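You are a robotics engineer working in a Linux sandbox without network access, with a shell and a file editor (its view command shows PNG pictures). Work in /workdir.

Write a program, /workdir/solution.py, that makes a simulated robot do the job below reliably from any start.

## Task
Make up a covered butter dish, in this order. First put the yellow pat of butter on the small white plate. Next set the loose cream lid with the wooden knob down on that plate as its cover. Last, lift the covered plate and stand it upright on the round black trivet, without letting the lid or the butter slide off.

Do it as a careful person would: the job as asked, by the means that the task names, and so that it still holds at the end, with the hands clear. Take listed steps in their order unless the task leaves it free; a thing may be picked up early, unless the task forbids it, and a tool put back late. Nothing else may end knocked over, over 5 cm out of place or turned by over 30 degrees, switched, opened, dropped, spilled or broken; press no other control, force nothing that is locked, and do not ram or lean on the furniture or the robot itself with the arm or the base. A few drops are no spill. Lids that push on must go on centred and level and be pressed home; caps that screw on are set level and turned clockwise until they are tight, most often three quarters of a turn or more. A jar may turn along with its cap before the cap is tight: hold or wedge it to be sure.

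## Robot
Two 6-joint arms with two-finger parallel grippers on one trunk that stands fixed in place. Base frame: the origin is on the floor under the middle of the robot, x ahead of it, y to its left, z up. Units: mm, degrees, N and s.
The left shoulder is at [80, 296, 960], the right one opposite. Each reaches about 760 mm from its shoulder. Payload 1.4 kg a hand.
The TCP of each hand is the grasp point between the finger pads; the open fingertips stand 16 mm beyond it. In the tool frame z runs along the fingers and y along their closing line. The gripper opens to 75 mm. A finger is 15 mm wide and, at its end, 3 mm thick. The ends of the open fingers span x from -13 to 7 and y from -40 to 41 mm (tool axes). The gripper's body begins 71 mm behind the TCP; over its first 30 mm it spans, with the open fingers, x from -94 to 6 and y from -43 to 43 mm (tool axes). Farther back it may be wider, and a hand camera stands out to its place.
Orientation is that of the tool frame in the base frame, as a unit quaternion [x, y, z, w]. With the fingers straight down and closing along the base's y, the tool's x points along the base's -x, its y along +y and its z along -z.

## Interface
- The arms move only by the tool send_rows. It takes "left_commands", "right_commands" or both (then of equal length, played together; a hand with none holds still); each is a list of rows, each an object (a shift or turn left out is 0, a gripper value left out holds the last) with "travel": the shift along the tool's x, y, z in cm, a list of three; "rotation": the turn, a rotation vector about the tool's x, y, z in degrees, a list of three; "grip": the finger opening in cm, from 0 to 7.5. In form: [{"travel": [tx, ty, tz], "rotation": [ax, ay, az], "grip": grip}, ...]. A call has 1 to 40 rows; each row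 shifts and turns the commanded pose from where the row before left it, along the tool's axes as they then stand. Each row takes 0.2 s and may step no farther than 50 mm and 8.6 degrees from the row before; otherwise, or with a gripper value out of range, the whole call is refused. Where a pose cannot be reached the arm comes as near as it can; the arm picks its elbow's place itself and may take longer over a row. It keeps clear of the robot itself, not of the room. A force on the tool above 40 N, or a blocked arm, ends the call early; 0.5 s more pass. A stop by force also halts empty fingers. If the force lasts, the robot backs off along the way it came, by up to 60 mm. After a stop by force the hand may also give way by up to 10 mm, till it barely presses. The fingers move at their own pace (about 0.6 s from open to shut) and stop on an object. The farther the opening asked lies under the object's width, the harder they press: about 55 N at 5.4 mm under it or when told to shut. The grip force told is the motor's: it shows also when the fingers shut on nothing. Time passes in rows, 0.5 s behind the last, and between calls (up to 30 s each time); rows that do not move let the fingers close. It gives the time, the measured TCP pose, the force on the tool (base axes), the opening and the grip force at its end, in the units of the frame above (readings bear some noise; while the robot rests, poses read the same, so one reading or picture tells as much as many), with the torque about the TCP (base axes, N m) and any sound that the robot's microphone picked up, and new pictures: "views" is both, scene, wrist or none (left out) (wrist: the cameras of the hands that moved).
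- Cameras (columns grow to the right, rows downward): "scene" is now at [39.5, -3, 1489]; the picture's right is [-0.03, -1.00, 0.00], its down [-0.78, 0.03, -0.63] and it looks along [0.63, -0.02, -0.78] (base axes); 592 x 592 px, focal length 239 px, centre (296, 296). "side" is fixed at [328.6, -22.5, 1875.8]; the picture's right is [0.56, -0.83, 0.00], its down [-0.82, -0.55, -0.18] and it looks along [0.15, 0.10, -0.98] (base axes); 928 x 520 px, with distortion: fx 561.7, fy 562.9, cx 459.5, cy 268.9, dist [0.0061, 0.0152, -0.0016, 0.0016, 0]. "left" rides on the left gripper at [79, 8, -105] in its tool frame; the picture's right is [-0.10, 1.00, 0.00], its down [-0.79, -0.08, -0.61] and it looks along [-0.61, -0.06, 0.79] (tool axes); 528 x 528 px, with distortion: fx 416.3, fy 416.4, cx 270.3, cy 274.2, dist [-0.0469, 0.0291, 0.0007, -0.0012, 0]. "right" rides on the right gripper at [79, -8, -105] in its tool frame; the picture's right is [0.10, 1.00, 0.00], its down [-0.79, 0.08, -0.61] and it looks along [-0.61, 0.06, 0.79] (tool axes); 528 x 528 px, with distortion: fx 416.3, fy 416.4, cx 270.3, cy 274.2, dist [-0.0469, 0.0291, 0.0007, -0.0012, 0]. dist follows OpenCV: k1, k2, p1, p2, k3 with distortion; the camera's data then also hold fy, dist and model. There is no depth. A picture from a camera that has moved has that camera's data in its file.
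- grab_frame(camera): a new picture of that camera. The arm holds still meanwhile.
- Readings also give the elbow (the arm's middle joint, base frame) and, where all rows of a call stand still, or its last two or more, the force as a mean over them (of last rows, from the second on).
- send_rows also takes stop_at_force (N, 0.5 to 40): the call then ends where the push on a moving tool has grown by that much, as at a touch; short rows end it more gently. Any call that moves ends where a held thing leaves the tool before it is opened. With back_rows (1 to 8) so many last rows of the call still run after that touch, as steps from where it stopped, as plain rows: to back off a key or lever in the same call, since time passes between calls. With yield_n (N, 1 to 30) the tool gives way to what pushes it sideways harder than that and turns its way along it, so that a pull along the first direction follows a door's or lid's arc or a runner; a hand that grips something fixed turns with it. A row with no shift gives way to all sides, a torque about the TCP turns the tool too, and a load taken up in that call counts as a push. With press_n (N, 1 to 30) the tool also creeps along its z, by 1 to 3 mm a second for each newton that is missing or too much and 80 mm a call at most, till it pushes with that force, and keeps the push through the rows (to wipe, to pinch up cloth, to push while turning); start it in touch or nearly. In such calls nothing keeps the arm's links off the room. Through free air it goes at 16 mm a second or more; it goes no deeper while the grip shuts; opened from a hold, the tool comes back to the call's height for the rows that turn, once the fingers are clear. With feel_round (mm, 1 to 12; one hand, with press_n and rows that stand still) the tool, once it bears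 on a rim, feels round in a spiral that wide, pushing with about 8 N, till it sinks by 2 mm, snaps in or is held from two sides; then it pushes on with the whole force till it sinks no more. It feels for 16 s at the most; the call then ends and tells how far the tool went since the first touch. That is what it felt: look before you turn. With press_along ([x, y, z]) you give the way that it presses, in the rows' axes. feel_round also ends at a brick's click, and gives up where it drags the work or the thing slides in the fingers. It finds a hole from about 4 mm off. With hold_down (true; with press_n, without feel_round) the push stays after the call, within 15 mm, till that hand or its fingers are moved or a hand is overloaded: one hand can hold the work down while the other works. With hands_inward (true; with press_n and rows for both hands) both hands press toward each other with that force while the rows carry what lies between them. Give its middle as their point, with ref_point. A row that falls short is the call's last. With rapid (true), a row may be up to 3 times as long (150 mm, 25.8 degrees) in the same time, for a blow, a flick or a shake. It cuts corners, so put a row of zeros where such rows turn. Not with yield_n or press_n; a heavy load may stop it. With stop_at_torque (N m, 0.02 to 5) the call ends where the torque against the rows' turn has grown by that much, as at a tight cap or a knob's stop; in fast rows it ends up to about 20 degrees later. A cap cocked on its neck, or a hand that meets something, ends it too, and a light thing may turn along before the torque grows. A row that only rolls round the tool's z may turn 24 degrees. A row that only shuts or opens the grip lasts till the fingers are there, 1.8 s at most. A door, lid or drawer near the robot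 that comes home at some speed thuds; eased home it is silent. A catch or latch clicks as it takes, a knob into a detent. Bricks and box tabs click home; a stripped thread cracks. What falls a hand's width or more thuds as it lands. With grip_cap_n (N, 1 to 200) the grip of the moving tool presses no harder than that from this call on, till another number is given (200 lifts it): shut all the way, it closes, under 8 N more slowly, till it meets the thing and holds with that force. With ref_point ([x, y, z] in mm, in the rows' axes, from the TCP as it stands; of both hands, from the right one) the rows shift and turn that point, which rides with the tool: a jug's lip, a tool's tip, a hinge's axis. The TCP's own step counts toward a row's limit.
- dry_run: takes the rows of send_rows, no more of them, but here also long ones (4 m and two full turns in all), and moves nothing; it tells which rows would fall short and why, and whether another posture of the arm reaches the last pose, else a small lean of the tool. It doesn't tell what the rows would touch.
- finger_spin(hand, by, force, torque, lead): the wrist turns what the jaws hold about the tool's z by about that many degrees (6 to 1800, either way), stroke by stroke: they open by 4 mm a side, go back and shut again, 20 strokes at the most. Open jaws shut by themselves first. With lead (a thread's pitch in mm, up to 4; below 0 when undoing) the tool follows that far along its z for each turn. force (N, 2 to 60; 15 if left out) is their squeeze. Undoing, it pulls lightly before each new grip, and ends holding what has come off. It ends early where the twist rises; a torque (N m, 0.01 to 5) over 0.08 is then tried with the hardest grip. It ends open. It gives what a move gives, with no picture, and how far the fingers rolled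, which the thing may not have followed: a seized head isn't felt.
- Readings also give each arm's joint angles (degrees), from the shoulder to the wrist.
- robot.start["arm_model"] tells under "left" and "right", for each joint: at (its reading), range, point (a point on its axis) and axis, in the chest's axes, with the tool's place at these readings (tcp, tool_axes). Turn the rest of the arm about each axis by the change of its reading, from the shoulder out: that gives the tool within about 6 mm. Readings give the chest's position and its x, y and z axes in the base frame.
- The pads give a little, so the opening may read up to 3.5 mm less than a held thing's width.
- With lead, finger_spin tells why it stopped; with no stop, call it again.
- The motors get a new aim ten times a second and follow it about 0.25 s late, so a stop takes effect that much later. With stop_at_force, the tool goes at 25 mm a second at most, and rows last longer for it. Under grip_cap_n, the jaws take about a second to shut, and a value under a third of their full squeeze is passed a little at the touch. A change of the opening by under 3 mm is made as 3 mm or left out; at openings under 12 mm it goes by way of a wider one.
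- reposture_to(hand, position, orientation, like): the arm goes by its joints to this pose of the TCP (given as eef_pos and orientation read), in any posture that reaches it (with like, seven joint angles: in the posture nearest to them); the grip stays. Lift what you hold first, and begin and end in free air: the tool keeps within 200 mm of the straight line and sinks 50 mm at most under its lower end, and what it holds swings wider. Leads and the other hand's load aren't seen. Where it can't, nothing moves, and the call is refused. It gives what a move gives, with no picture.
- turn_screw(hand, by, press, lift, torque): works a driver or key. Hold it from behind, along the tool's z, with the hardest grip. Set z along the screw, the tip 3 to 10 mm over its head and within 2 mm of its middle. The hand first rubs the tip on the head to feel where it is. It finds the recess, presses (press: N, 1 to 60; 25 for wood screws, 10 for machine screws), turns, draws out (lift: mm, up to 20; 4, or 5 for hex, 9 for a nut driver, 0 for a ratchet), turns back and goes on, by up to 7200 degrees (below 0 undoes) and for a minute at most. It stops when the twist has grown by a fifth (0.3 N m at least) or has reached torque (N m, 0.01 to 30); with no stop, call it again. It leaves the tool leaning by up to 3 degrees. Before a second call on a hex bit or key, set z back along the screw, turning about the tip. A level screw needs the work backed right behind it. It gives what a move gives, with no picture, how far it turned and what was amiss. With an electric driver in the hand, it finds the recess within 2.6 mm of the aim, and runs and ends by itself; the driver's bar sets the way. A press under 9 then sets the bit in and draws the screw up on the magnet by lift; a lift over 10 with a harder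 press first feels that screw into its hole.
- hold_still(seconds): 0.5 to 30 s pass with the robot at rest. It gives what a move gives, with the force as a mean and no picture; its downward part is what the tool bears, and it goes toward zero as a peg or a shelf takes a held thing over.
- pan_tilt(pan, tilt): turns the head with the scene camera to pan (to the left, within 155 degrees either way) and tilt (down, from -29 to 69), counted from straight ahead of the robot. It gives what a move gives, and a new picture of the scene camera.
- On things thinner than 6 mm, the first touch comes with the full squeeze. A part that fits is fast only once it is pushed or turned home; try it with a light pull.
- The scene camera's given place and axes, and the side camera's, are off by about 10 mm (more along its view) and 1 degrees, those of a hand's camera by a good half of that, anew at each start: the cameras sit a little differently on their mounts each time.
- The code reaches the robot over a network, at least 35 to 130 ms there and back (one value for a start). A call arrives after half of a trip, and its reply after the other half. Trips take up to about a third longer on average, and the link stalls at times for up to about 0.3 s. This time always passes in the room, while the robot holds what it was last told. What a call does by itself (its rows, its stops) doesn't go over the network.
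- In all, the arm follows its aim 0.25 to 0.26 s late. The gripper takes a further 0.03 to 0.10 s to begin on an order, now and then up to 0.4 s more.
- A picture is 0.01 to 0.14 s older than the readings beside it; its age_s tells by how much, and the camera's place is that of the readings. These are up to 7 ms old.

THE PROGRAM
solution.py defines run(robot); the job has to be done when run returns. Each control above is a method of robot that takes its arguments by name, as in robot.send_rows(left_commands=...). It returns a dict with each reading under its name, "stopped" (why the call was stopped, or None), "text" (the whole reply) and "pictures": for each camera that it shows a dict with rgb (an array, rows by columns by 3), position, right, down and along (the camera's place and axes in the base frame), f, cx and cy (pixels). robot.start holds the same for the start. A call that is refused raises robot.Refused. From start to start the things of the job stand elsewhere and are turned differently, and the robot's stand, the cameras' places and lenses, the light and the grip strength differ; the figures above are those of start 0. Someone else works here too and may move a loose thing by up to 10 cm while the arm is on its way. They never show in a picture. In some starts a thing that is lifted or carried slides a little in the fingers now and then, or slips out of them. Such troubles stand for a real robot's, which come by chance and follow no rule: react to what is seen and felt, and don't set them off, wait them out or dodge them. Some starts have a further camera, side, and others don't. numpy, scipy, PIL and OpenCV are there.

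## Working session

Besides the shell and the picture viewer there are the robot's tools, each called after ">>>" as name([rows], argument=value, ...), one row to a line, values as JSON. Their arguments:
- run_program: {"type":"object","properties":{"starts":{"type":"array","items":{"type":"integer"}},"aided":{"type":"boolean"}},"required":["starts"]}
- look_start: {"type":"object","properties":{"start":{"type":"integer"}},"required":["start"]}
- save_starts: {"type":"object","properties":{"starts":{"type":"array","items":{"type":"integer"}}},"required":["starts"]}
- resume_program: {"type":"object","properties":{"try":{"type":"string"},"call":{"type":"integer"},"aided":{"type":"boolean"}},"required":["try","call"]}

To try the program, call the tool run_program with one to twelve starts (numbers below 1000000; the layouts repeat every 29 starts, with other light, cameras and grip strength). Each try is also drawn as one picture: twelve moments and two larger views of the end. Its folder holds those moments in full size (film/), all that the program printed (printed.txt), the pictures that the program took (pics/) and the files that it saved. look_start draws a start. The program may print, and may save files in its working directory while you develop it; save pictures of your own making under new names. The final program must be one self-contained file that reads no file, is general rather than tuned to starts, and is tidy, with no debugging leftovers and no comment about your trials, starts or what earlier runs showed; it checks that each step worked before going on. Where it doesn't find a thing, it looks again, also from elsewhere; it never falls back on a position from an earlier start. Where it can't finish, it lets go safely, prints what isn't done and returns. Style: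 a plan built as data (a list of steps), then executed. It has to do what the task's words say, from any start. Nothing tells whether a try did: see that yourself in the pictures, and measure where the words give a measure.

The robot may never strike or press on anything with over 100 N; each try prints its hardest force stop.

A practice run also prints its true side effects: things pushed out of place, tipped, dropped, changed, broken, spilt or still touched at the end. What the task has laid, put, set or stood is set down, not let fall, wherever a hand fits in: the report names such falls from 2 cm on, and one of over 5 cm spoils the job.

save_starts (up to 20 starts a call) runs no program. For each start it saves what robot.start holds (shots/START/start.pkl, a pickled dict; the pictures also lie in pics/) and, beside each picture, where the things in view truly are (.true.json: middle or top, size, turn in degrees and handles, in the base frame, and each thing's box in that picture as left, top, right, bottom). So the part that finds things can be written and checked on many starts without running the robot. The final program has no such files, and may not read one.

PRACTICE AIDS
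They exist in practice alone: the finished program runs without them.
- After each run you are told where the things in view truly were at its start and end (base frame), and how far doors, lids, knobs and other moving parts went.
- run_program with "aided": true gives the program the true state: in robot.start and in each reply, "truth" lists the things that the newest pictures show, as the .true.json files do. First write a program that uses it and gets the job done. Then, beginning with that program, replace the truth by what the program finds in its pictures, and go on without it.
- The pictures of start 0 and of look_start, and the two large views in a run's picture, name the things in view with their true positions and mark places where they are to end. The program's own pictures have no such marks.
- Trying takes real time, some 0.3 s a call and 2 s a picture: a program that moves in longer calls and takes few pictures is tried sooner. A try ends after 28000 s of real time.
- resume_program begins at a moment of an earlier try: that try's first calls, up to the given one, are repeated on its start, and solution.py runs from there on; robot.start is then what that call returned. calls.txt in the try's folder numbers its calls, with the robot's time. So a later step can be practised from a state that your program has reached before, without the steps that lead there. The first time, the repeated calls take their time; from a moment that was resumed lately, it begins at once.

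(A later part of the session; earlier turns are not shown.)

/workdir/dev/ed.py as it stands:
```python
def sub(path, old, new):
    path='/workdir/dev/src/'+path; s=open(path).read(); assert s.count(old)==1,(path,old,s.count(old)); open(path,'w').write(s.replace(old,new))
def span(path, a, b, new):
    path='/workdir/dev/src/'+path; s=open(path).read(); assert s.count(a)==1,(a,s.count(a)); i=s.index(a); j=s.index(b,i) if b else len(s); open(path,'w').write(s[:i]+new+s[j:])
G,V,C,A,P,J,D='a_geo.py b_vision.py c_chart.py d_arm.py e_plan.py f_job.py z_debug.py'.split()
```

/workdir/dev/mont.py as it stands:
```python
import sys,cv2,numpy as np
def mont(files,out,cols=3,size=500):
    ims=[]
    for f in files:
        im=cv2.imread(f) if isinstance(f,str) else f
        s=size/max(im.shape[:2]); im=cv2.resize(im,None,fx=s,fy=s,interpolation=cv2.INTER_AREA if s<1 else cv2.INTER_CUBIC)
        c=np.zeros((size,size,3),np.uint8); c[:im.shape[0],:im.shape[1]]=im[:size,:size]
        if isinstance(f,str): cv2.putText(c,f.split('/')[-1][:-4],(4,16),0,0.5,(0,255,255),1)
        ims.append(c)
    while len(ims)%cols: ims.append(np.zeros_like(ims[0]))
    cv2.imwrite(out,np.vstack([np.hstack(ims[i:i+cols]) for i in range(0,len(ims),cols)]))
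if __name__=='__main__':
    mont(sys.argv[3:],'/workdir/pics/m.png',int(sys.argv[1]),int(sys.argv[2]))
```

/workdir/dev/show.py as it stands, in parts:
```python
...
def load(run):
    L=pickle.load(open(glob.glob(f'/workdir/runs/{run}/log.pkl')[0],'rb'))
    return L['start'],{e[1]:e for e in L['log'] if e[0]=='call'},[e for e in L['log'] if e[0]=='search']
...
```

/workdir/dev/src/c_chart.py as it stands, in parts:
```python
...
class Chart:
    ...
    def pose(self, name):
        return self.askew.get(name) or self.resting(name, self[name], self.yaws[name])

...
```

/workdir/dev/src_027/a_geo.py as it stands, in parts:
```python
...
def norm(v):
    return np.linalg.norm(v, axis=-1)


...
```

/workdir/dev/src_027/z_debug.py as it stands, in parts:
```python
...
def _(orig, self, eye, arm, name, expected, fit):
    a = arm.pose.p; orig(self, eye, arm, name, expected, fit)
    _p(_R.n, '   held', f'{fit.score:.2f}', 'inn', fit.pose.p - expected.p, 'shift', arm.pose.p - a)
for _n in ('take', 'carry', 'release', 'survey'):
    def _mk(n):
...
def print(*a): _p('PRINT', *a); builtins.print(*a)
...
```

```bash
cd /workdir; grep -v ' move ' runs/028_start101/out.txt | awk '$1>=85 && $1<=150' | cut -c1-190
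```

```text
86    fit lid 25 0.81  [564.9 197.6 920.3] tilt 1.3 -true [ 2.9 -7.4 -3.7]
86    fit plate 25 0.85  [565.6 197.  908.7] tilt 0.7 -true [-0.4 -8.  -1.3]
86    fit butter 150 0.44 COLOUR [-18   9   3   1] [420.9 288.7 908.1] tilt 0.1 -true [-152.1   82.7   -7.9]
86    fit butter 6 0.00  [572.7 199.  913.8] tilt 0.0 -true [-0.3 -7.  -2.2]
86    fit trivet 25 0.92  [782.9 173.6 909. ] tilt 0.9 -true [ -5.1 -11.4  -1. ]
86    note trivet 0.92 [784.  173.6 907.7]  inn [-1.3 -0.2  1.3] 0.9 -true [ -4.  -11.4  -2.3] err [  5.   -8.4 -10.5   0.1   0.4   0.5]
86    note plate 0.85 [566.7 197.9 907.7]  inn [-1.7 -2.2  1.1] 0.6 -true [ 0.7 -7.1 -2.3] err [  4.6  -9.  -10.5   0.1   0.4   0.5]
86    note lid 0.81 [564.1 197.8 921.3]  inn [ 0.7 -0.2 -0.8] 1.2 -true [ 2.1 -7.2 -2.7] err [  4.5  -9.5 -10.7   0.    0.4   0.5]
86   grasp left [488.3 211.7 928.9] lean 58 skew 0 m97 clear 27 graze 0 cpu 0.0
86 == take ['stand the covered plate on the trivet']
86   grasp left [488.3 211.7 928.9] lean 58 skew 0 m97 clear 27 graze 0 cpu 0.0
87  grip (75,) 74.9 0.0 t 126.9
89    fit lid 1 0.69  [563.3 197.2 920. ] tilt 1.2 -true [ 1.3 -8.8 -3. ]
89    note lid 0.69 [563.8 197.7 921.2]  inn [-0.8 -0.6 -1.2] 1.2 -true [ 1.8 -8.3 -1.8] err [-0.6  1.5 -0.5  2.2  1.6 -0.9]
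89    fit plate 1 0.79  [566.4 196.  907.9] tilt 0.6 -true [ 0.4 -9.  -2.1]
89    note plate 0.79 [566.8 197.3 907.6]  inn [-0.2 -1.9  0.2] 0.6 -true [ 0.8 -7.7 -2.4] err [-0.6  1.6 -0.7  2.3  1.6 -0.9]
89    fit trivet 1 0.87  [785.  172.2 906.1] tilt 0.5 -true [ -3.  -12.8  -3.9]
89    note trivet 0.87 [783.8 172.4 907.8]  inn [ 1.3 -1.3 -1.5] 0.5 -true [ -4.2 -12.6  -2.2] err [-0.6  1.4 -0.5  2.1  1.5 -1. ]
90  grip (40,) 40.3 0.0 t 133.5
92    fit lid 1 0.77  [561.5 195.2 920.9] tilt 1.3 -true [  0.5 -10.8  -3.1]
92    note lid 0.77 [563.6 196.9 921.3]  inn [-1.8 -2.9 -0.5] 1.3 -true [ 2.6 -9.1 -2.7] err [ 0.5  1.3 -1.4  0.5  0.6  5.6]
92    fit plate 1 0.88  [568.3 196.4 907.5] tilt 0.6 -true [ 2.3 -8.6 -2.5]
92    note plate 0.88 [567.8 196.7 907.6]  inn [ 0.6 -0.6 -0.2] 0.6 -true [ 1.8 -8.3 -2.4] err [ 0.5  1.2 -1.2  0.3  0.6  5.9]
92   grasp left [489.5 210.6 928.8] lean 58 skew 0 m97 clear 27 graze 0 cpu 0.0
93  grip (28,) 28.4 0.0 t 139.1
96    fit lid 1 0.67  [564.3 196.9 919.8] tilt 1.3 -true [ 3.3 -9.1 -4.2]
96    note lid 0.67 [563.7 196.9 920. ]  inn [ 0.7 -0.3 -1.4] 1.3 -true [ 2.7 -9.1 -4. ] err [ 0.5  1.3 -1.4  0.6  0.6  5.8]
96    fit plate 1 0.82  [569.2 196.5 906.1] tilt 0.5 -true [ 3.2 -8.5 -3.9]
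96    note plate 0.82 [568.4 196.5 906.2]  inn [ 1.  -0.2 -0.3] 0.5 -true [ 2.4 -8.5 -3.8] err [ 0.5  1.2 -1.3  0.5  0.6  5.9]
100    fit lid 1 0.74  [563.9 197.4 918.4] tilt 1.0 -true [ 2.9 -8.6 -5.6]
100    note lid 0.74 [563.3 197.3 919.1]  inn [ 0.4  0.3 -1.4] 1.0 -true [ 2.3 -8.7 -4.9] err [ 0.5  1.2 -1.4  0.7  0.6  5.9]
100    fit plate 1 0.81  [568.9 196.8 905.4] tilt 0.6 -true [ 2.9 -8.2 -4.6]
100    note plate 0.81 [568.5 196.6 905.5]  inn [ 0.5  0.2 -0.1] 0.6 -true [ 2.5 -8.4 -4.5] err [ 0.5  1.2 -1.4  0.7  0.6  6. ]
103    fit lid 1 0.62  [563.9 197.5 918.4] tilt 1.0 -true [ 2.9 -8.5 -4.6]
103    note lid 0.62 [563.  197.5 918.6]  inn [ 0.7  0.3 -0.7] 1.0 -true [ 2.  -8.5 -4.4] err [ 0.5  1.1 -1.4  0.9  0.7  6. ]
103    fit plate 1 0.83  [568.9 196.9 905.1] tilt 0.6 -true [ 2.9 -8.1 -4.9]
103    note plate 0.83 [568.5 196.6 905. ]  inn [0.6 0.2 0.1] 0.6 -true [ 2.5 -8.4 -5. ] err [ 0.6  1.1 -1.4  0.9  0.7  6.1]
104  grip (16,) 16.2 0.0 t 147.9
106    fit lid 1 0.56  [563.9 197.7 918. ] tilt 1.0 -true [ 2.9 -8.3 -5. ]
106    note lid 0.56 [562.9 197.7 918.3]  inn [ 1.   0.3 -0.6] 1.0 -true [ 1.9 -8.3 -4.7] err [ 0.6  1.1 -1.4  1.   0.7  6.1]
106    fit plate 1 0.81  [568.9 197.1 904.6] tilt 0.6 -true [ 2.9 -7.9 -5.4]
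106    note plate 0.81 [568.6 196.8 904.7]  inn [ 0.7  0.4 -0.1] 0.6 -true [ 2.6 -8.2 -5.3] err [ 0.6  1.1 -1.3  1.   0.7  6.1]
107  grip (0, 200) 2.2 51.0 t 151.7
107 == carry []
109    fit plate 1 0.60  [571.3 196.5 937.2] tilt 1.9 -true [ 3.3 -7.5 -7.8]
110    fit trivet 1 0.88  [785.7 171.9 904.1] tilt 0.4 -true [ -2.3 -13.1  -5.9]
110    note trivet 0.88 [785.3 171.7 904.7]  inn [ 0.6  0.2 -0.6] 0.4 -true [ -2.7 -13.3  -5.3] err [-0.7  1.2  0.4  1.5  1.5 -1. ]
110    hold [ -1.8 -24.5  79.3] up [  1.4 -47.7 -31.7] at [569.8 196.6 937.4] tilt 1.7 (2) -true [ 1.8 -7.4 -7.6] True
112    fit plate 1 0.55  [624.7 188.  938.5] tilt 1.7 -true [ 2.7 -8.  -9.5]
113    fit plate 1 0.69  [623.1 186.3 943.8] tilt 3.4 -true [ 1.1 -9.7 -4.2]
113    held 0.69 inn [-1.1 -1.6  5.1] shift [0.6 0.1 2.6]
113    fit trivet 1 0.00  [785.  171.6 904.9] tilt 0.0 -true [ -3.  -13.4  -5.1]
113    hold [ -1.9 -24.5  79.8] up [  1.3 -47.7 -31.7] at [624.8 188.1 941.8] tilt 1.8 (2) -true [ 2.8 -7.9 -6.2] False
115    fit plate 1 0.62  [680.9 181.4 936.1] tilt 1.4 -true [ 4.9 -8.6 -6.9]
116    fit plate 1 0.72  [680.6 182.8 936.6] tilt 1.7 -true [ 4.6 -7.2 -6.4]
116    held 0.72 inn [1.7 1.3 0. ] shift [0.1 0.  0.3]
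116    fit trivet 1 0.00  [785.  171.6 904.9] tilt 0.0 -true [ -3.  -13.4  -5.1]
116    hold [ -2.  -24.7  80.5] up [  1.4 -47.7 -31.7] at [679.  181.5 936.9] tilt 1.1 (1) -true [ 3.  -8.5 -6.1] False
118    fit plate 1 0.56  [732.6 175.8 935.4] tilt 0.5 -true [ 2.6 -9.2 -6.6]
119    fit plate 1 0.71  [733.4 175.7 935.2] tilt 0.4 -true [ 3.4 -9.3 -6.8]
119    held 0.71 inn [ 1.5 -0.2 -0.4] shift [ 0.  -0.3 -0. ]
119    fit trivet 1 0.47  [784.  172.7 903.9] tilt 0.3 -true [ -4.  -12.3  -6.1]
119    hold [ -2.1 -24.8  80.9] up [  1.3 -47.7 -31.7] at [731.9 175.6 935.5] tilt 0.4 (1) -true [ 1.9 -9.4 -6.5] False
121    fit plate 1 0.64  [787.6 172.2 933.9] tilt 0.1 -true [ 3.6 -9.8 -7.1]
122    fit plate 1 0.69  [788.5 172.9 934. ] tilt 1.4 -true [ 4.5 -9.1 -7. ]
122    held 0.69 inn [ 2.6  0.7 -0.3] shift [ 0.  -0.2  0.1]
122    fit trivet 1 0.44  [784.4 173.1 905. ] tilt 0.2 -true [ -3.6 -11.9  -5. ]
122    hold [ -2.3 -25.   81.8] up [  1.5 -47.7 -31.7] at [785.9 172.  934.5] tilt 0.3 (2) -true [  1.9 -10.   -6.5] False
127 == release []
128  grip (16,) 16.2 0.0 t 182.3
131    fit lid 1 0.68  [591.8 194.2 921.8] tilt 1.1 -true [ 2.8 -6.8 -1.2]
131    note lid 0.68 [590.7 194.5 918.4]  inn [-0.8 -0.   3.4] 1.1 -true [ 1.7 -6.5 -4.6] err [ 0.6  1.1 -1.5  1.1  0.7  6.1]
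131    fit plate 1 0.89  [596.  193.6 904.9] tilt 0.3 -true [ 2.  -5.4 -5.1]
131    note plate 0.89 [596.7 193.6 904.8]  inn [-2.5  0.3  0.1] 0.3 -true [ 2.7 -5.4 -5.2] err [ 0.6  1.1 -1.5  1.1  0.7  6.1]
131    fit trivet 1 0.72  [784.7 178.6 900.1] tilt 1.3 -true [-3.3 -6.4 -9.9]
131    note trivet 0.72 [783.3 174.4 905.2]  inn [-0.3  7.  -4.7] 1.3 -true [ -4.7 -10.6  -4.8] err [ 0.6  0.9 -1.2  0.6  0.3  5.9]
131 == survey []
134    fit lid 25 0.82  [592.9 193.6 916.8] tilt 1.3 -true [ 3.9 -7.4 -7.2]
134    fit plate 25 0.86  [593.4 190.9 906.9] tilt 1.0 -true [-0.6 -8.1 -3.1]
134    fit butter 150 0.44 COLOUR [-18   9   4   1] [421.7 290.3 905.3] tilt 0.1 -true [-180.3   90.3  -10.7]
134    fit butter 6 0.00  [596.5 194.5 911.2] tilt 0.0 -true [-5.5 -5.5 -4.8]
134    fit trivet 25 0.90  [782.6 173.7 906.3] tilt 0.7 -true [ -5.4 -11.3  -3.7]
134    note trivet 0.90 [783.4 174.1 905.2]  inn [-0.7 -0.7  1.1] 0.7 -true [ -4.6 -10.9  -4.8] err [ 4.  -9.1 -9.5 -0.1  0.5  0.5]
134    note plate 0.86 [595.7 191.4 905.1]  inn [-4.2 -0.2  1.7] 1.0 -true [ 1.7 -7.6 -4.9] err [  4.6 -10.1  -9.1  -0.1   0.4   0.5]
134    note lid 0.82 [591.2 192.5 918.7]  inn [ 2.1  1.4 -2. ] 1.2 -true [ 2.2 -8.5 -5.3] err [  4.8 -10.5  -9.2  -0.1   0.4   0.5]
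134   grasp left [517.3 205.2 926.3] lean 58 skew 0 m96 clear 27 graze 0 cpu 0.0
134 == take ['stand the covered plate on the trivet']
134   grasp left [517.3 205.2 926.3] lean 58 skew 0 m96 clear 27 graze 0 cpu 0.0
135  grip (75,) 74.9 0.0 t 199.4
137    fit lid 1 0.73  [585.8 210.7 957.3] tilt 4.8 -true [-3.2  9.7 33.3]
137    note lid 0.73 [591.1 192.4 918.5]  inn [-5.4 18.2 38.6] 4.8 -true [ 2.1 -8.6 -5.5] err [-0.3  2.2 -0.9  2.5  1.6  0.8]
137    fit plate 1 0.72  [596.6 190.5 905.6] tilt 0.6 -true [ 2.6 -8.5 -4.4]
137    note plate 0.72 [596.2 191.  904.8]  inn [ 1.1 -0.8  0.7] 0.6 -true [ 2.2 -8.  -5.2] err [-0.1  2.3 -1.1  2.7  1.7  0.7]
137    fit trivet 1 0.86  [782.9 171.6 898.5] tilt 1.7 -true [ -5.1 -13.4 -11.5]
137    note trivet 0.86 [782.6 172.8 905.2]  inn [-0.4 -2.  -6.3] 1.7 -true [ -5.4 -12.2  -4.8] err [-0.7  1.8  0.1  1.4  1.1 -0.6]
138  grip (40,) 40.3 0.1 t 206.5
140    fit lid 1 0.72  [590.  189.8 920.1] tilt 1.1 -true [  1.  -11.2  -2.9]
140    note lid 0.72 [589.9 190.5 918.7]  inn [-0.1 -3.2  1.3] 1.1 -true [  0.9 -10.5  -4.3] err [ 0.5  0.9 -1.1  0.8  0.3  5.8]
140    fit plate 1 0.89  [595.5 189.3 905.5] tilt 0.2 -true [ 1.5 -9.7 -4.5]
140    note plate 0.89 [596.2 189.7 905.1]  inn [-1.4 -1.6  0.4] 0.2 -true [ 2.2 -9.3 -4.9] err [ 0.5  0.9 -1.2  0.8  0.3  5.8]
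140   grasp left [517.9 203.8 926.4] lean 58 skew 0 m96 clear 27 graze 0 cpu 0.0
141  grip (28,) 28.4 0.1 t 212.3
144    fit lid 1 0.71  [591.  190.5 918.5] tilt 1.3 -true [  2.  -10.5  -4.5]
144    note lid 0.71 [589.6 190.7 918.6]  inn [ 1.1 -0.2 -0.2] 1.3 -true [  0.6 -10.3  -4.4] err [ 0.5  0.8 -1.2  1.1  0.3  5.8]
144    fit plate 1 0.80  [595.6 189.5 904.6] tilt 0.4 -true [ 1.6 -9.5 -5.4]
144    note plate 0.80 [595.6 189.6 905.1]  inn [-0.3 -0.3 -0.4] 0.4 -true [ 1.6 -9.4 -4.9] err [ 0.5  0.8 -1.2  1.1  0.3  5.8]
150    fit lid 1 0.65  [591.  191.9 917.5] tilt 1.5 -true [ 2.  -9.1 -5.5]
150    note lid 0.65 [589.2 191.5 918.5]  inn [ 1.4  1.1 -1.2] 1.5 -true [ 0.2 -9.5 -4.5] err [ 0.5  0.6 -1.3  1.6  0.3  5.8]
150    fit plate 1 0.78  [594.3 190.6 905. ] tilt 0.4 -true [ 0.3 -8.4 -5. ]
150    note plate 0.78 [594.7 190.2 905. ]  inn [-0.7  0.9  0.1] 0.4 -true [ 0.7 -8.8 -5. ] err [ 0.5  0.6 -1.3  1.5  0.3  5.8]
```

```bash
cd /workdir; grep -E 'PRINT|== take|== carry|ASKEW' runs/028_start110/out.txt | cut -c1-150
```

```text
5 == take ['put the butter on the plate']
25 == carry []
46 == take ['cover the plate with the lid']
64 == carry []
PRINT Setback: the right arm was stopped: stopped in row 6 (right hand): the held thing left the tool; the commanded pose is now the measured one
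73 == take ['cover the plate with the lid']
92 == carry []
PRINT Setback: the plate is not where it was
112 == take ['cover the plate with the lid']
132 == carry []
153 == take ['stand the covered plate on the trivet']
179 == carry []
PRINT Setback: the trivet is not where it was
217 == take ['set the lid aside']
224    note lid 0.74 [ 680.7 -212.8  924.9] ASKEW inn [ 0.9 -0.6  0.2] 6.2 -true [ 3.7 -5.8 -2.1] err [-0.1  0.1  0.3 -1.   1.6  0.1]
227    note lid 0.72 [ 680.7 -214.2  924.3] ASKEW inn [ 0.  -1.4 -0.5] 6.4 -true [ 3.7 -7.2 -2.7] err [-0.1  0.1  0.3 -1.   1.6  0.1]
232    note lid 0.69 [ 680.4 -214.6  925.9] ASKEW inn [-0.3 -0.4  1.6] 6.3 -true [ 3.4 -7.6 -1.1] err [-0.1  0.1  0.3 -1.   1.6  0.1]
233 == carry []
249 == take ['put the butter on the plate']
PRINT Setback: the butter is not where it was
260 == take ['put the butter on the plate']
271    note butter 0.72 [ 670.6 -214.4  909.2] ASKEW inn [ 8.7 -3.5 -7.4] 16.2 -true [ 3.6 -8.4 -6.8] err [-0.5 -0.1 -0.8  1.2  0.5  0.5]
274    note butter 0.69 [ 678.8 -213.5  910.5] ASKEW inn [8.2 1.  1.3] 20.2 -true [11.8 -7.5 -5.5] err [-0.5 -0.1 -0.8  1.2  0.5  0.5]
280    note butter 0.54 [ 673.6 -213.8  912.1] ASKEW inn [-5.2 -0.4  1.7] 18.2 -true [ 6.6 -8.8 -3.9] err [-0.5 -0.1 -0.8  1.2  0.5  0.5]
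PRINT Setback: no arm can reach far enough to put the butter on the plate
285    note butter 0.70 [ 670.8 -215.4  907. ] ASKEW inn [-2.8 -1.6 -5.2] 17.1 -true [  3.8 -10.4  -9. ] err [ -0.9 -10.8  -2.   -1.5   0.4   0.4]
285 == take ['set the plate aside']
306 == carry []
327 == take ['put the butter on the plate']
347 == carry []
365 == take ['cover the plate with the lid']
381 == carry []
403 == take ['stand the covered plate on the trivet']
409    note lid 0.76 [ 586.3 -347.9  921.1] ASKEW inn [ 1.   1.  -1.9] 3.1 -true [-1.7 -3.9 -3.9] err [-0.1  0.1  0.1 -0.1  1.6  1.4]
413    note lid 0.66 [ 589.  -350.1  923.7] ASKEW inn [ 2.7 -2.2  2.6] 4.6 -true [ 1.  -6.1 -1.3] err [-0.2 -0.1  0.  -0.2  1.7  1.6]
427    note lid 0.55 [ 587.  -349.8  923.9] ASKEW inn [-2.1  0.3  0.2] 5.4 -true [-2.  -6.8 -0.1] err [-0.2 -0.2  0.1  0.1  1.7  1.6]
431 == carry []
PRINT The covered dish is on the trivet.
```

```bash
cd /workdir; awk '$1>=92 && $1<=112' runs/028_start110/out.txt | grep -v ' move ' | cut -c1-170; echo ......; awk '$1>=178 && $1<=218' runs/028_start110/out.txt | cut -c1-170
```

```text
92  grip (0, 35) 20.5 33.4 t 158.0
92 == carry []
94    fit lid 1 0.71  [537.7  15.3 949.3] tilt 0.2 -true [ 2.7 -3.7 -0.7]
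95    fit plate 1 0.65  [ 503.2 -183.4  909.3] tilt 1.4 -true [ 2.2 -5.4 -0.7]
95    note plate 0.65 [ 502.9 -183.1  909.6]  inn [ 0.9 -0.9 -0.3] 1.4 -true [ 1.9 -5.1 -0.4] err [ 0.7 -1.7  1.7 -3.2  1.5  0.3]
95    hold [27.1  0.1 34. ] up [-40.4  -0.2 -40.6] at [537.9  15.  949.4] tilt 0.2 (0) -true [ 2.9 -4.  -0.6] True
97    fit lid 1 0.72  [531.6 -88.8 949.3] tilt 0.4 -true [ 3.6 -4.8 -0.7]
98    fit lid 1 0.74  [530.8 -87.9 947.9] tilt 0.5 -true [ 2.8 -3.9 -2.1]
98    held 0.74 inn [-0.9  0.9 -1.4] shift [-0.4  0.1 -1. ]
98    fit plate 1 0.03  [ 502.8 -183.3  909.6] tilt 0.0 -true [ 1.8 -5.3 -0.4]
98    hold [27.1 -0.  34.3] up [-40.3  -0.1 -40.7] at [531.1 -88.7 948.3] tilt 0.5 (0) -true [ 3.1 -4.7 -1.7] False
100    fit lid 1 0.55  [ 502.2 -184.5  950.4] tilt 0.1 -true [ 2.2 -4.5 -1.6]
101    fit lid 1 0.65  [ 501.  -182.4  951.1] tilt 0.8 -true [ 1.  -2.4 -0.9]
101    held 0.65 inn [-1.3  2.   0.9] shift [-0.1  0.   0. ]
101    fit plate 1 0.31  [ 501.4 -182.7  908.9] tilt 0.2 -true [ 0.4 -4.7 -1.1]
101    hold [27.   0.  34.3] up [-40.3  -0.1 -40.7] at [ 502.3 -184.4  950.3] tilt 0.0 (0) -true [ 2.3 -4.4 -1.7] False
105 == release []
106  grip (36.5,) 36.4 0.1 t 179.5
109    fit lid 1 0.85  [526.8 -25.1 908.2] tilt 0.6 -true [-0.2 -1.1 -1.8]
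109    note lid 0.85 [528.4 -25.7 909.6]  inn [-2.8  2.9 -1.4] 0.6 -true [ 1.4 -1.7 -0.4] err [-0.1  0.4 -0.5 -0.3  1.2  0.2]
109    fit plate 1 0.03  [ 504.3 -181.8  911.4] tilt 0.2 -true [ 3.3 -3.8  1.4]
109 == survey []
112    fit lid 25 0.87  [528.2 -26.7 911.1] tilt 1.1 -true [ 1.2 -2.7  1.1]
112    fit plate 25 0.91  [ 498.2 -181.2  915.3] tilt 0.7 -true [-2.8 -3.2  5.3]
112    fit butter 150 0.76  [ 507.  -185.   905.8] tilt 0.2 -true [  9.   -8.  -10.2]
112    fit trivet 25 0.90  [ 828.9 -253.2  912.6] tilt 0.1 -true [-7.1 -3.2  2.6]
112    note trivet 0.90 [ 833.  -254.3  909.6]  inn [-4.2  1.1  3. ] 0.1 -true [-3.  -4.3 -0.4] err [-0.5 -9.4 -1.7 -1.2  0.3  0.2]
112    note plate 0.91 [ 502.6 -183.1  909.6]  inn [-4.7  2.7  5.6] 0.7 -true [ 1.6 -5.1 -0.4] err [-0.2 -9.8 -1.4 -1.2  0.3  0.2]
112    note lid 0.87 [529.  -26.6 909.6]  inn [ 0.1 -1.2  1.2] 1.1 -true [ 2.  -2.6 -0.4] err [ -0.5 -10.   -1.5  -1.2   0.3   0.2]
112    note butter 0.76 [ 499.3 -181.6  915.6]  inn [  7.9  -3.4 -10.1] 0.2 -true [ 1.3 -4.6 -0.4] err [ -0.5 -10.   -1.5  -1.2   0.3   0.2]
112   grasp right [524.4 -29.2 954.4] lean 40 skew 0 m48 clear 40 graze 0 cpu 0.1
112 == take ['cover the plate with the lid']
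112   grasp right [524.4 -29.2 954.4] lean 40 skew 0 m48 clear 40 graze 0 cpu 0.1
......
178    fit lid 1 0.70  [ 503.4 -185.5  925.7] tilt 0.6 -true [ 0.4 -3.5  1.7]
178    note lid 0.70 [ 504.  -185.6  925.2]  inn [-0.5  0.5  0.8] 0.6 -true [ 1.  -3.6  1.2] err [-0.1 -0.4  0.6 -1.3  1.6  0.2]
178    fit plate 1 0.76  [ 501.2 -181.3  910.8] tilt 0.9 -true [ 0.2 -3.3  0.8]
178    note plate 0.76 [ 500.1 -181.2  911.2]  inn [ 1.1  0.3 -0.7] 0.9 -true [-0.9 -3.2  1.2] err [-0.2 -0.5  0.6 -1.2  1.6  0.3]
179  grip (0, 200) 1.4 55.0 t 288.1
179 == carry []
180  move r [ 421 -202  967] by [ 0  0 37] err [ 0.3  0.8 -1.2] 0.3 F [-0.2  0.1 -6.1] w 1.4 m86
181    fit plate 1 0.58  [ 496.7 -181.2  940.3] tilt 4.2 -true [-4.3 -3.2 -0.7]
182    fit trivet 1 0.88  [ 832.1 -252.9  911.7] tilt 0.4 -true [-3.9 -2.9  1.7]
182    note trivet 0.88 [ 831.6 -254.1  911.1]  inn [0.9 1.7 0.5] 0.4 -true [-4.4 -4.1  1.1] err [ 1.1 -1.3  0.1 -2.3  2.   0.4]
182    hold [-0.4 21.3 79.5] up [  0.5  50.2 -27.5] at [ 496.7 -181.2  940.3] tilt 4.2 (3) -true [-4.3 -3.2 -0.7] True
183  move r [ 468 -201  969] by [ 46 -11   4] err [ 6.5 -0.6 12.6] 2.5 F [-3.1  0.3 -2. ] w 1.1 m97
184  move r [ 474 -200  964] by [  0   0 -17] err [-2.8  0.8 -4.9] 1.9 F [ 0.2  0.1 -0.1] w 1.1 m98
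185  move r [ 474 -200  964] by [ 3 -1  5] err [ 0.1 -0.2 -1.3] 0.3 F [ 2.5 -0.4  0.2] w 1.1 m98
186    fit plate 1 0.41  [ 551.8 -181.6  939.1] tilt 5.8 -true [-7.2 -4.6  2.1]
187    fit trivet 1 0.78  [ 831.9 -253.4  911.3] tilt 0.4 -true [-4.1 -3.4  1.3]
187    note trivet 0.78 [ 831.6 -253.9  911.1]  inn [0.3 0.6 0.2] 0.4 -true [-4.4 -3.9  1.1] err [ 1.1 -1.2 -0.  -2.2  2.   0.4]
187    hold [ 0.6 18.5 81. ] up [  0.9  52.3 -23.4] at [ 551.8 -181.6  939.1] tilt 5.8 (3) -true [-7.2 -4.6  2.1] True
188  move r [ 520 -203  968] by [ 44 -13   5] err [-2.   1.4 -3.8] 0.3 F [-4.8  2.4 -3.4] w 1.1 m95
189    fit plate 1 0.45  [ 600.7 -177.4  941. ] tilt 3.5 -true [-2.3  0.6  2. ]
190    fit trivet 1 0.79  [ 831.7 -253.6  911.3] tilt 0.5 -true [-4.3 -3.6  1.3]
190    note trivet 0.79 [ 831.6 -253.8  911.1]  inn [0.1 0.2 0.2] 0.5 -true [-4.4 -3.8  1.1] err [ 1.1 -1.2 -0.1 -2.1  2.   0.3]
190    hold [ 0.8 18.7 81.5] up [  1.2  52.5 -23. ] at [ 596.9 -185.3  941.5] tilt 5.4 (2) -true [-6.1 -7.3  2.5] True
191  move r [ 565 -208  967] by [ 45 -14   2] err [ 0.6 -0.7  0.2] 0.2 F [-4.6  0.7 -2.3] w 1.1 m93
192    fit plate 1 0.39 COLOUR [-17  16   7   4] [19  8  2 11] [ 9 -4 -3 23] [ 645.8 -194.3  945. ] tilt 4.6 -true [-5.2 -7.3  3. ]
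193    fit trivet 1 0.83  [ 831.7 -253.7  911.1] tilt 0.3 -true [-4.3 -3.7  1.1]
193    note trivet 0.83 [ 831.6 -253.7  911.1]  inn [ 0.1  0.2 -0. ] 0.3 -true [-4.4 -3.7  1.1] err [ 1.1 -1.2 -0.1 -2.1  2.   0.3]
193    hold [ 0.6 18.7 81.9] up [  1.3  52.5 -22.8] at [ 645.1 -194.1  945. ] tilt 4.7 (1) -true [-5.9 -7.1  3. ] True
194  move r [ 612 -217  965] by [ 44 -15  -2] err [ 0.6 -1.1  0.5] 0.3 F [-6.4  0.6 -2.8] w 1.1 m84
195    fit plate 1 0.36  [ 697.  -198.1  944.6] tilt 2.4 -true [-1.  -0.1  3.6]
196    fit plate 1 0.49 COLOUR [13 10  4  6] [19 10  2  7] [-41   0   1   5] [ 692.5 -203.5  944. ] tilt 3.2 -true [-5.5 -5.5  3. ]
196    held 0.49 inn [-0.4  2.5 -0.9] shift [-0.   0.8 -0.8]
196    fit trivet 1 0.00  [ 831.4 -254.   911.1] tilt 0.0 -true [-4.6 -4.   1.1]
196    hold [ 0.6 18.7 81.9] up [  1.3  52.5 -22.8] at [ 692.8 -205.1  944.1] tilt 3.8 (0) -true [-5.2 -7.1  3.1] False
197  move r [ 658 -229  963] by [ 44 -17  -2] err [ 1.8 -1.3  1.9] 0.6 F [-0.8 -0.5 -3.9] w 1.1 m71
198    fit plate 1 0.32 COLOUR [-16  13   5   8] [17  9  3  9] [ 7  0  0 11] [ 742.6 -221.   945.7] tilt 2.6 -true [-4.4 -6.   3.7]
199    fit plate 1 0.50 COLOUR [ 6 10  4  4] [14 11  3  6] [-1 -2  0  7] [ 740.1 -219.4  945.5] tilt 1.8 -true [-6.9 -4.4  3.5]
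199    held 0.50 inn [-1.3  1.2 -0.4] shift [-0.1  0.1 -0.4]
199    fit trivet 1 0.22 COLOUR [32  7  3  2] [ 827.7 -253.5  903.6] tilt 0.5 -true [-8.3 -3.5 -6.4]
199    hold [ 0.6 18.7 81.9] up [  1.3  52.5 -22.8] at [ 741.3 -220.5  945.4] tilt 2.5 (1) -true [-5.7 -5.5  3.4] False
200  move r [ 705 -243  960] by [ 43 -17  -4] err [ 0.9 -0.7  0.7] 0.7 F [-6.7  1.9 -2.7] w 1.1 m58
201    fit plate 1 0.33 COLOUR [-9 13  4  8] [17 10  3  8] [-4 -1  0 10] [ 788.7 -237.5  943.1] tilt 1.5 -true [-4.3 -7.5  3.1]
202    fit plate 1 0.41 COLOUR [11 11  4  3] [19 10  3  8] [ 3 -5 -1  6] [ 788.2 -233.5  943.1] tilt 0.9 -true [-4.8 -3.5  3.1]
202    fit trivet 1 0.69  [ 831.6 -256.   910. ] tilt 0.3 -true [-4.4 -6.  -0. ]
202    note trivet 0.69 [ 831.1 -254.7  911.1]  inn [ 0.2 -1.9 -1.1] 0.3 -true [-4.9 -4.7  1.1] err [ 0.  -0.5  0.7 -1.1  1.6  0.3]
202    hold [ 0.6 18.7 81.9] up [  1.3  52.5 -22.8] at [ 787.1 -235.7  944.9] tilt 1.4 (2) -true [-5.9 -5.7  4.9] True
203  move r [ 749 -260  958] by [ 42 -20  -5] err [ 1.9 -1.9  3.5] 0.4 F [-9.6  1.5 -3.5] w 1.1 m41
204    fit plate 1 0.33 COLOUR [10 14  5  9] [18 12  3  8] [-7  1  0 15] [ 835.5 -257.3  946. ] tilt 0.9 -true [-3.5 -6.3  6. ]
205    fit plate 1 0.41  [ 842.5 -243.   946.8] tilt 2.4 -true [3.5 8.  6.8]
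205    fit trivet 1 0.40  [ 830.4 -253.8  909.2] tilt 0.3 -true [-5.6 -3.8 -0.8]
205    hold [ 0.6 18.7 81.9] up [  1.3  52.5 -22.8] at [ 833.3 -257.   946. ] tilt 0.3 (3) -true [-5.7 -6.   6. ] False
207  move r [ 564 -225  965] by [-180   64    3] err [ 1.7 -2.7 -0.2] 0.7 F [ 6.2 -0.5 -4.6] w 1.1 m92
208  move r [ 564 -225  940] by [ -2   3 -25] err [-0.9 -0.5  3.5] 0.2 F [-0.3 -0.2 -0.2] w 1.1 m94
209  move r [ 564 -225  940] by [ 1  0 -4] err [0.8 0.5 1.2] 0.6 F [-0.2 -1.2 -0.2] w 1.1 m94
210  move r [ 564 -225  933] by [ -3  -1 -12] err [-0.2 -0.1  3.3] 0.6 F [-1.6 -1.   2.6] w 1.1 m95
210 == release []
211  grip (16,) 15.8 0.1 t 332.3
212  move r [ 534 -230  954] by [-30   1  17] err [-1.   2.2 -6.6] 0.7 F [ 3.4  0.2 -1.4] w 15.8 m96
213  move r [ 471 -239 1008] by [-63  -2  61] err [-1.7  0.3 -2. ] 0.9 F [ 4.2 -0.4  0.7] w 15.8 m99
214    fit lid 1 0.37  [ 654.3 -210.6  936.2] tilt 1.0 -true [-22.7  -3.6   9.2]
214    fit plate 1 0.81  [ 643.8 -212.9  916.1] tilt 1.8 -true [-5.2 -2.9  6.1]
214    note plate 0.81 [ 640.  -213.3  911.2]  inn [1.  1.4 5. ] 1.8 -true [-9.  -3.3  1.2] err [ 0.  -0.3  0.7 -0.6  1.7  0.2]
214    fit trivet 1 0.66  [ 828.6 -255.6  907. ] tilt 0.5 -true [-7.4 -5.6 -3. ]
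214    note trivet 0.66 [ 829.4 -254.9  911.1]  inn [-2.2 -0.5 -4.3] 0.5 -true [-6.6 -4.9  1.1] err [-0.  -0.2  0.6 -1.   1.7  0.2]
214 == survey []
215  move l [ 238  461 1030] by [144 236 -71] err [ 0.6 -3.8  0.1] 0.7 F [-1.4  0.1 -1.5] w 74.9 m44
216  move r [ 238 -460 1030] by [ -24 -319   27] err [ 0.1 -1.2 -0.7] 0.5 F [ 0.1 -0.1 -2. ] w 15.8 m41
217    fit lid 25 0.76  [ 676.  -210.8  930.6] tilt 3.3 -true [-1.  -3.8  3.6]
217    fit plate 25 0.90  [ 647.1 -215.5  911.7] tilt 0.2 -true [-1.9 -5.5  1.7]
217    fit butter 150 0.42  [ 739.6 -201.4  911.6] tilt 0.0 -true [72.6  4.6 -4.4]
217    fit butter 6 0.00  [ 644.3 -215.8  917.1] tilt 0.0 -true [-22.7  -9.8   1.1]
217    fit trivet 25 0.91  [ 827.1 -253.4  913. ] tilt 0.4 -true [-8.9 -3.4  3. ]
217    note trivet 0.91 [ 829.4 -254.4  911.1]  inn [-2.3  1.5  1.9] 0.4 -true [-6.6 -4.4  1.1] err [ -1.3 -10.9  -2.5  -1.3   0.4   0.3]
217    note plate 0.90 [ 645.7 -214.7  911.2]  inn [ 4.1 -2.6  0.5] 0.2 -true [-3.3 -4.7  1.2] err [ -1.9 -10.2  -2.4  -1.3   0.4   0.3]
217    note lid 0.76 [ 680.2 -212.2  924.7]  inn [29.6  8.7  5.4] 3.3 -true [ 3.2 -5.2 -2.3] err [ -1.7 -10.7  -2.5  -1.3   0.4   0.3]
217   grasp right [ 673.9 -213.1  967.9] lean 55 skew 0 m39 clear 18 graze 0 cpu 0.0
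217 == take ['set the lid aside']
217   grasp right [ 673.9 -213.1  967.9] lean 55 skew 0 m39 clear 18 graze 0 cpu 0.0
218  grip (46,) 46.1 0.1 t 349.9
```

```bash
cd /workdir/dev; python - <<'EOF'
from ed import *
sub(D,"a = arm.pose.p; orig(self, eye, arm, name, expected, fit)","a = arm.pose.p; out = orig(self, eye, arm, name, expected, fit)")
sub(D,"'shift', arm.pose.p - a)","'shift', arm.pose.p - a)\n    return out")
EOF
cat > rd.py <<'EOF'
from lib import *
from show import load
st,calls,searches=load(sys.argv[1]); a,b=int(sys.argv[2]),int(sys.argv[3])
for n in range(a,b):
    c=calls[n]; r=c[4]
    if r.get('truth') and r['pictures']:
        T={x['name']:x for x in r['truth']}; p=T.get('side plate')
        if p: print(n,r['time_s'],'plate',p['centre'],p.get('tilt'),p.get('turn'),*[(k[:3],(np.array(T[k]['centre'])-p['centre']).tolist(),T[k].get('tilt')) for k in ('lid','butter pat') if k in T])
    elif c[2]=='send_rows':
        h='left' if 'left_commands' in c[3] else 'right'; rows=c[3][h+'_commands']
        print(n,r['time_s'],len(rows),'rows',r[h+'_opening'],r[h+'_gripper_force'],r[h+'_wrist_torque'],r.get('sound'),max(norm(np.array(x.get('rotation',[0]))) for x in rows).round(1))
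EOF
python rd.py 028_start110 176 208
```

```text
176 284.7 1 rows 15.5 0.1 [-0.02, 0.03, -0.01] None 0.5
177 285.5 1 rows 15.5 0.0 [0.03, -0.02, 0.02] None 0.3Traceback (most recent call last):
  File "/workdir/dev/rd.py", line 8, in <module>
    if p: print(n,r['time_s'],'plate',p['centre'],p.get('tilt'),p.get('turn'),*[(k[:3],(np.array(T[k]['centre'])-p['centre']).tolist(),T[k].get('tilt')) for k in ('lid','butter pat') if k in T])
                  ~^^^^^^^^^^
KeyError: 'time_s'
```

```bash
cd /workdir/dev; grep -n "out = orig(self, eye, arm" src/z_debug.py; sed -i "s/if p: print(n,r\['time_s'\],/if p: print(n,/" rd.py; python rd.py 028_start110 176 208
```

```text
62:    a = arm.pose.p; out = orig(self, eye, arm, name, expected, fit)
176 284.7 1 rows 15.5 0.1 [-0.02, 0.03, -0.01] None 0.5
177 285.5 1 rows 15.5 0.0 [0.03, -0.02, 0.02] None 0.3
178 plate [501.0, -178.0, 920.0] 0 None ('lid', [2.0, -4.0, 26.0], 3) ('but', [-3.0, 1.0, 7.0], None)
179 288.1 7 rows 1.4 55.0 [0.08, 0.03, -0.02] None 0.0
180 291.3 13 rows 1.4 55.8 [-0.08, 0.15, -0.02] None 4.4
181 plate [501.0, -178.0, 951.0] 3 None ('lid', [3.0, -3.0, 26.0], 5) ('but', [-3.0, 2.0, 7.0], None)
182 plate [501.0, -178.0, 951.0] 3 None ('lid', [3.0, -3.0, 26.0], 5) ('but', [-3.0, 2.0, 7.0], None)
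183 294.2 8 rows 1.1 54.9 [0.0, 0.13, 0.0] None 0.4
184 296.0 6 rows 1.1 54.4 [-0.09, 0.36, 0.04] None 0.6
185 297.5 4 rows 1.1 55.4 [-0.06, 0.48, -0.03] None 0.7
186 plate [559.0, -177.0, 947.0] 3 None ('lid', [30.0, 8.0, 27.0], 3) ('but', [18.0, 7.0, 6.0], None)
187 plate [559.0, -177.0, 947.0] 3 None ('lid', [30.0, 8.0, 27.0], 3) ('but', [18.0, 7.0, 6.0], None)
188 300.3 8 rows 1.1 54.8 [-0.11, 0.28, 0.0] None 0.6
189 plate [603.0, -178.0, 949.0] 2 None ('lid', [30.0, 7.0, 28.0], 4) ('but', [18.0, 6.0, 7.0], None)
190 plate [603.0, -178.0, 949.0] 2 None ('lid', [30.0, 7.0, 28.0], 4) ('but', [18.0, 6.0, 7.0], None)
191 303.2 8 rows 1.1 54.9 [-0.09, 0.31, 0.06] None 0.4
192 plate [651.0, -187.0, 952.0] 1 None ('lid', [29.0, 6.0, 28.0], 5) ('but', [18.0, 6.0, 7.0], None)
193 plate [651.0, -187.0, 952.0] 1 None ('lid', [29.0, 6.0, 28.0], 5) ('but', [18.0, 6.0, 7.0], None)
194 306.1 8 rows 1.1 54.3 [-0.06, 0.23, 0.04] None 0.4
195 plate [698.0, -198.0, 951.0] 0 None ('lid', [30.0, 5.0, 29.0], 6) ('but', [19.0, 5.0, 8.0], None)
196 plate [698.0, -198.0, 951.0] 0 None ('lid', [30.0, 5.0, 29.0], 6) ('but', [19.0, 5.0, 8.0], None)
197 309.1 8 rows 1.1 54.5 [0.0, 0.16, 0.07] None 0.4
198 plate [747.0, -215.0, 952.0] 1 None ('lid', [29.0, 3.0, 29.0], 7) ('but', [18.0, 4.0, 8.0], None)
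199 plate [747.0, -215.0, 952.0] 1 None ('lid', [29.0, 3.0, 29.0], 7) ('but', [18.0, 4.0, 8.0], None)
200 312.1 8 rows 1.1 54.7 [-0.04, 0.3, 0.03] None 0.4
201 plate [793.0, -230.0, 950.0] 2 None ('lid', [29.0, 2.0, 29.0], 8) ('but', [18.0, 3.0, 8.0], None)
202 plate [793.0, -230.0, 950.0] 2 None ('lid', [29.0, 2.0, 29.0], 8) ('but', [18.0, 3.0, 8.0], None)
203 315.1 8 rows 1.1 55.4 [0.01, 0.2, -0.04] None 0.4
204 plate [839.0, -251.0, 950.0] 3 None ('lid', [28.0, 1.0, 31.0], 9) ('but', [18.0, 3.0, 9.0], None)
205 plate [839.0, -251.0, 950.0] 3 None ('lid', [28.0, 1.0, 31.0], 9) ('but', [18.0, 3.0, 9.0], None)
206 317.7 6 rows 1.1 55.2 [0.0, 0.26, -0.03] None 0.0
207 324.9 32 rows 1.1 54.6 [-0.04, 0.27, -0.04] None 1.4
```

```bash
cd /workdir/dev; awk '$1>=246 && $1<=285' ../runs/028_start110/out.txt | grep -E 'butter|PRINT|grasp' | cut -c1-150; python rd.py 028_start110 240 286 | grep plate; python show.py 3 520 028_start110 186r 187r 257 271 274 280r
```

```text
249    fit butter 150 0.74  [ 674.2 -213.6  908.3] tilt 0.1 -true [ 7.2 -7.6 -7.7]
249    note butter 0.74 [ 661.2 -211.2  917.1]  inn [28.9  0.8 -9.1] 0.2 -true [-5.8 -5.2  1.1] err [ -1.1 -10.7  -2.3  -1.4   0.4   0.4]
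249   grasp right [ 655.4 -212.   937. ] lean 48 skew -1 m39 clear 21 graze 0 cpu 0.1
249 == take ['put the butter on the plate']
249   grasp right [ 655.4 -212.   937. ] lean 48 skew -1 m39 clear 21 graze 0 cpu 0.1
257    fit butter 6 0.37  [ 661.4 -210.5  917.1] tilt 0.2 -true [-5.6 -4.5  1.1]
257    fit butter 54 0.41  [ 669.  -208.4  912.4] tilt 0.3 -true [ 2.  -2.4 -3.6]
257    fit butter 6 0.67  [ 683.8 -206.6  894.1] tilt 25.2 -true [ 16.8  -0.6 -21.9]
260    fit butter 150 0.69  [ 663.6 -211.2  915.8] tilt 0.2 -true [-3.4 -5.2 -0.2]
260    note butter 0.69 [ 661.8 -210.8  916.7]  inn [ 2.7 -0.  -1. ] 0.3 -true [-5.2 -4.8  0.7] err [ -1.2 -10.8  -2.1  -1.4   0.4   0.4]
260   grasp right [ 656.  -211.3  936.7] lean 48 skew -3 m39 clear 21 graze 0 cpu 0.1
260 == take ['put the butter on the plate']
260   grasp right [ 656.  -211.3  936.7] lean 48 skew -3 m39 clear 21 graze 0 cpu 0.1
268    fit butter 6 0.48  [ 663.8 -211.7  915.5] tilt 0.2 -true [-3.2 -5.7 -0.5]
268    note butter 0.48 [ 661.9 -211.   916.5]  inn [ 2.1 -1.1 -1. ] 0.2 -true [-5.1 -5.   0.5] err [-0.5 -0.1 -0.8  1.2  0.5  0.5]
268   grasp right [ 656.1 -212.1  936.5] lean 48 skew 3 m39 clear 21 graze 0 cpu 0.1
271    fit butter 6 0.47  [ 665.3 -214.1  917. ] tilt 0.2 -true [-1.7 -8.1  1. ]
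271    fit butter 6 0.72  [ 670.6 -214.4  909.2] tilt 16.2 -true [ 3.6 -8.4 -6.8]
271    note butter 0.72 [ 670.6 -214.4  909.2] ASKEW inn [ 8.7 -3.5 -7.4] 16.2 -true [ 3.6 -8.4 -6.8] err [-0.5 -0.1 -0.8  1.2  0.5  0.5]
274    fit butter 6 0.69  [ 678.8 -213.5  910.5] tilt 20.2 -true [11.8 -7.5 -5.5]
274    fit butter 6 0.69  [ 679.1 -213.4  910.4] tilt 20.4 -true [12.1 -7.4 -5.6]
274    note butter 0.69 [ 678.8 -213.5  910.5] ASKEW inn [8.2 1.  1.3] 20.2 -true [11.8 -7.5 -5.5] err [-0.5 -0.1 -0.8  1.2  0.5  0.5]
280    fit butter 6 0.64 COLOUR [ 3 27  5 12] [ 674.5 -216.1  912.2] tilt 19.2 -true [  7.5 -11.1  -3.8]
280    fit butter 6 0.63  [ 674.2 -215.6  912.3] tilt 19.2 -true [  7.2 -10.6  -3.7]
280    note butter 0.54 [ 673.6 -213.8  912.1] ASKEW inn [-5.2 -0.4  1.7] 18.2 -true [ 6.6 -8.8 -3.9] err [-0.5 -0.1 -0.8  1.2  0.5  0.5]
285    fit butter 6 0.70  [ 670.9 -215.3  907. ] tilt 17.1 -true [  3.9 -10.3  -9. ]
285    note butter 0.70 [ 670.8 -215.4  907. ] ASKEW inn [-2.8 -1.6 -5.2] 17.1 -true [  3.8 -10.4  -9. ] err [ -0.9 -10.8  -2.   -1.5   0.4   0.4]
285   grasp right [ 566.1 -223.6  931.7] lean 58 skew -0 m94 clear 27 graze 0 cpu 0.0
285   grasp right [ 566.1 -223.6  931.7] lean 58 skew -0 m94 clear 27 graze 0 cpu 0.0
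241 plate [649.0, -210.0, 920.0] 0 None ('lid', [-142.0, 104.0, 27.0], 1) ('but', [18.0, 4.0, 7.0], None)
247 plate [649.0, -210.0, 920.0] 0 None ('lid', [-143.0, 104.0, 12.0], 0) ('but', [18.0, 4.0, 7.0], None)
249 plate [649.0, -210.0, 920.0] 0 None ('lid', [-143.0, 104.0, 12.0], 0) ('but', [18.0, 4.0, 7.0], None)
252 plate [649.0, -210.0, 920.0] 0 None ('lid', [-143.0, 104.0, 12.0], 0) ('but', [18.0, 4.0, 7.0], None)
255 plate [649.0, -210.0, 920.0] 0 None ('lid', [-143.0, 104.0, 12.0], 0) ('but', [18.0, 4.0, 7.0], None)
257 plate [649.0, -210.0, 920.0] 0 None ('lid', [-143.0, 104.0, 12.0], 0) ('but', [18.0, 4.0, 7.0], None)
260 plate [649.0, -210.0, 920.0] 0 None ('lid', [-143.0, 104.0, 12.0], 0) ('but', [18.0, 4.0, 7.0], None)
263 plate [649.0, -210.0, 920.0] 0 None ('lid', [-143.0, 104.0, 12.0], 0) ('but', [18.0, 4.0, 7.0], None)
266 plate [649.0, -210.0, 920.0] 0 None ('lid', [-143.0, 104.0, 12.0], 0) ('but', [18.0, 4.0, 7.0], None)
268 plate [649.0, -210.0, 920.0] 0 None ('lid', [-143.0, 104.0, 12.0], 0) ('but', [18.0, 4.0, 7.0], None)
271 plate [649.0, -210.0, 920.0] 0 None ('lid', [-143.0, 104.0, 12.0], 0) ('but', [18.0, 4.0, 7.0], None)
274 plate [649.0, -210.0, 920.0] 0 None ('lid', [-143.0, 104.0, 12.0], 0) ('but', [18.0, 4.0, 7.0], None)
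280 plate [649.0, -209.0, 920.0] 0 None ('lid', [-143.0, 103.0, 12.0], 0) ('but', [18.0, 4.0, 7.0], None)
285 plate [649.0, -209.0, 920.0] 0 None ('lid', [-143.0, 103.0, 12.0], 0) ('but', [18.0, 4.0, 7.0], None)
```

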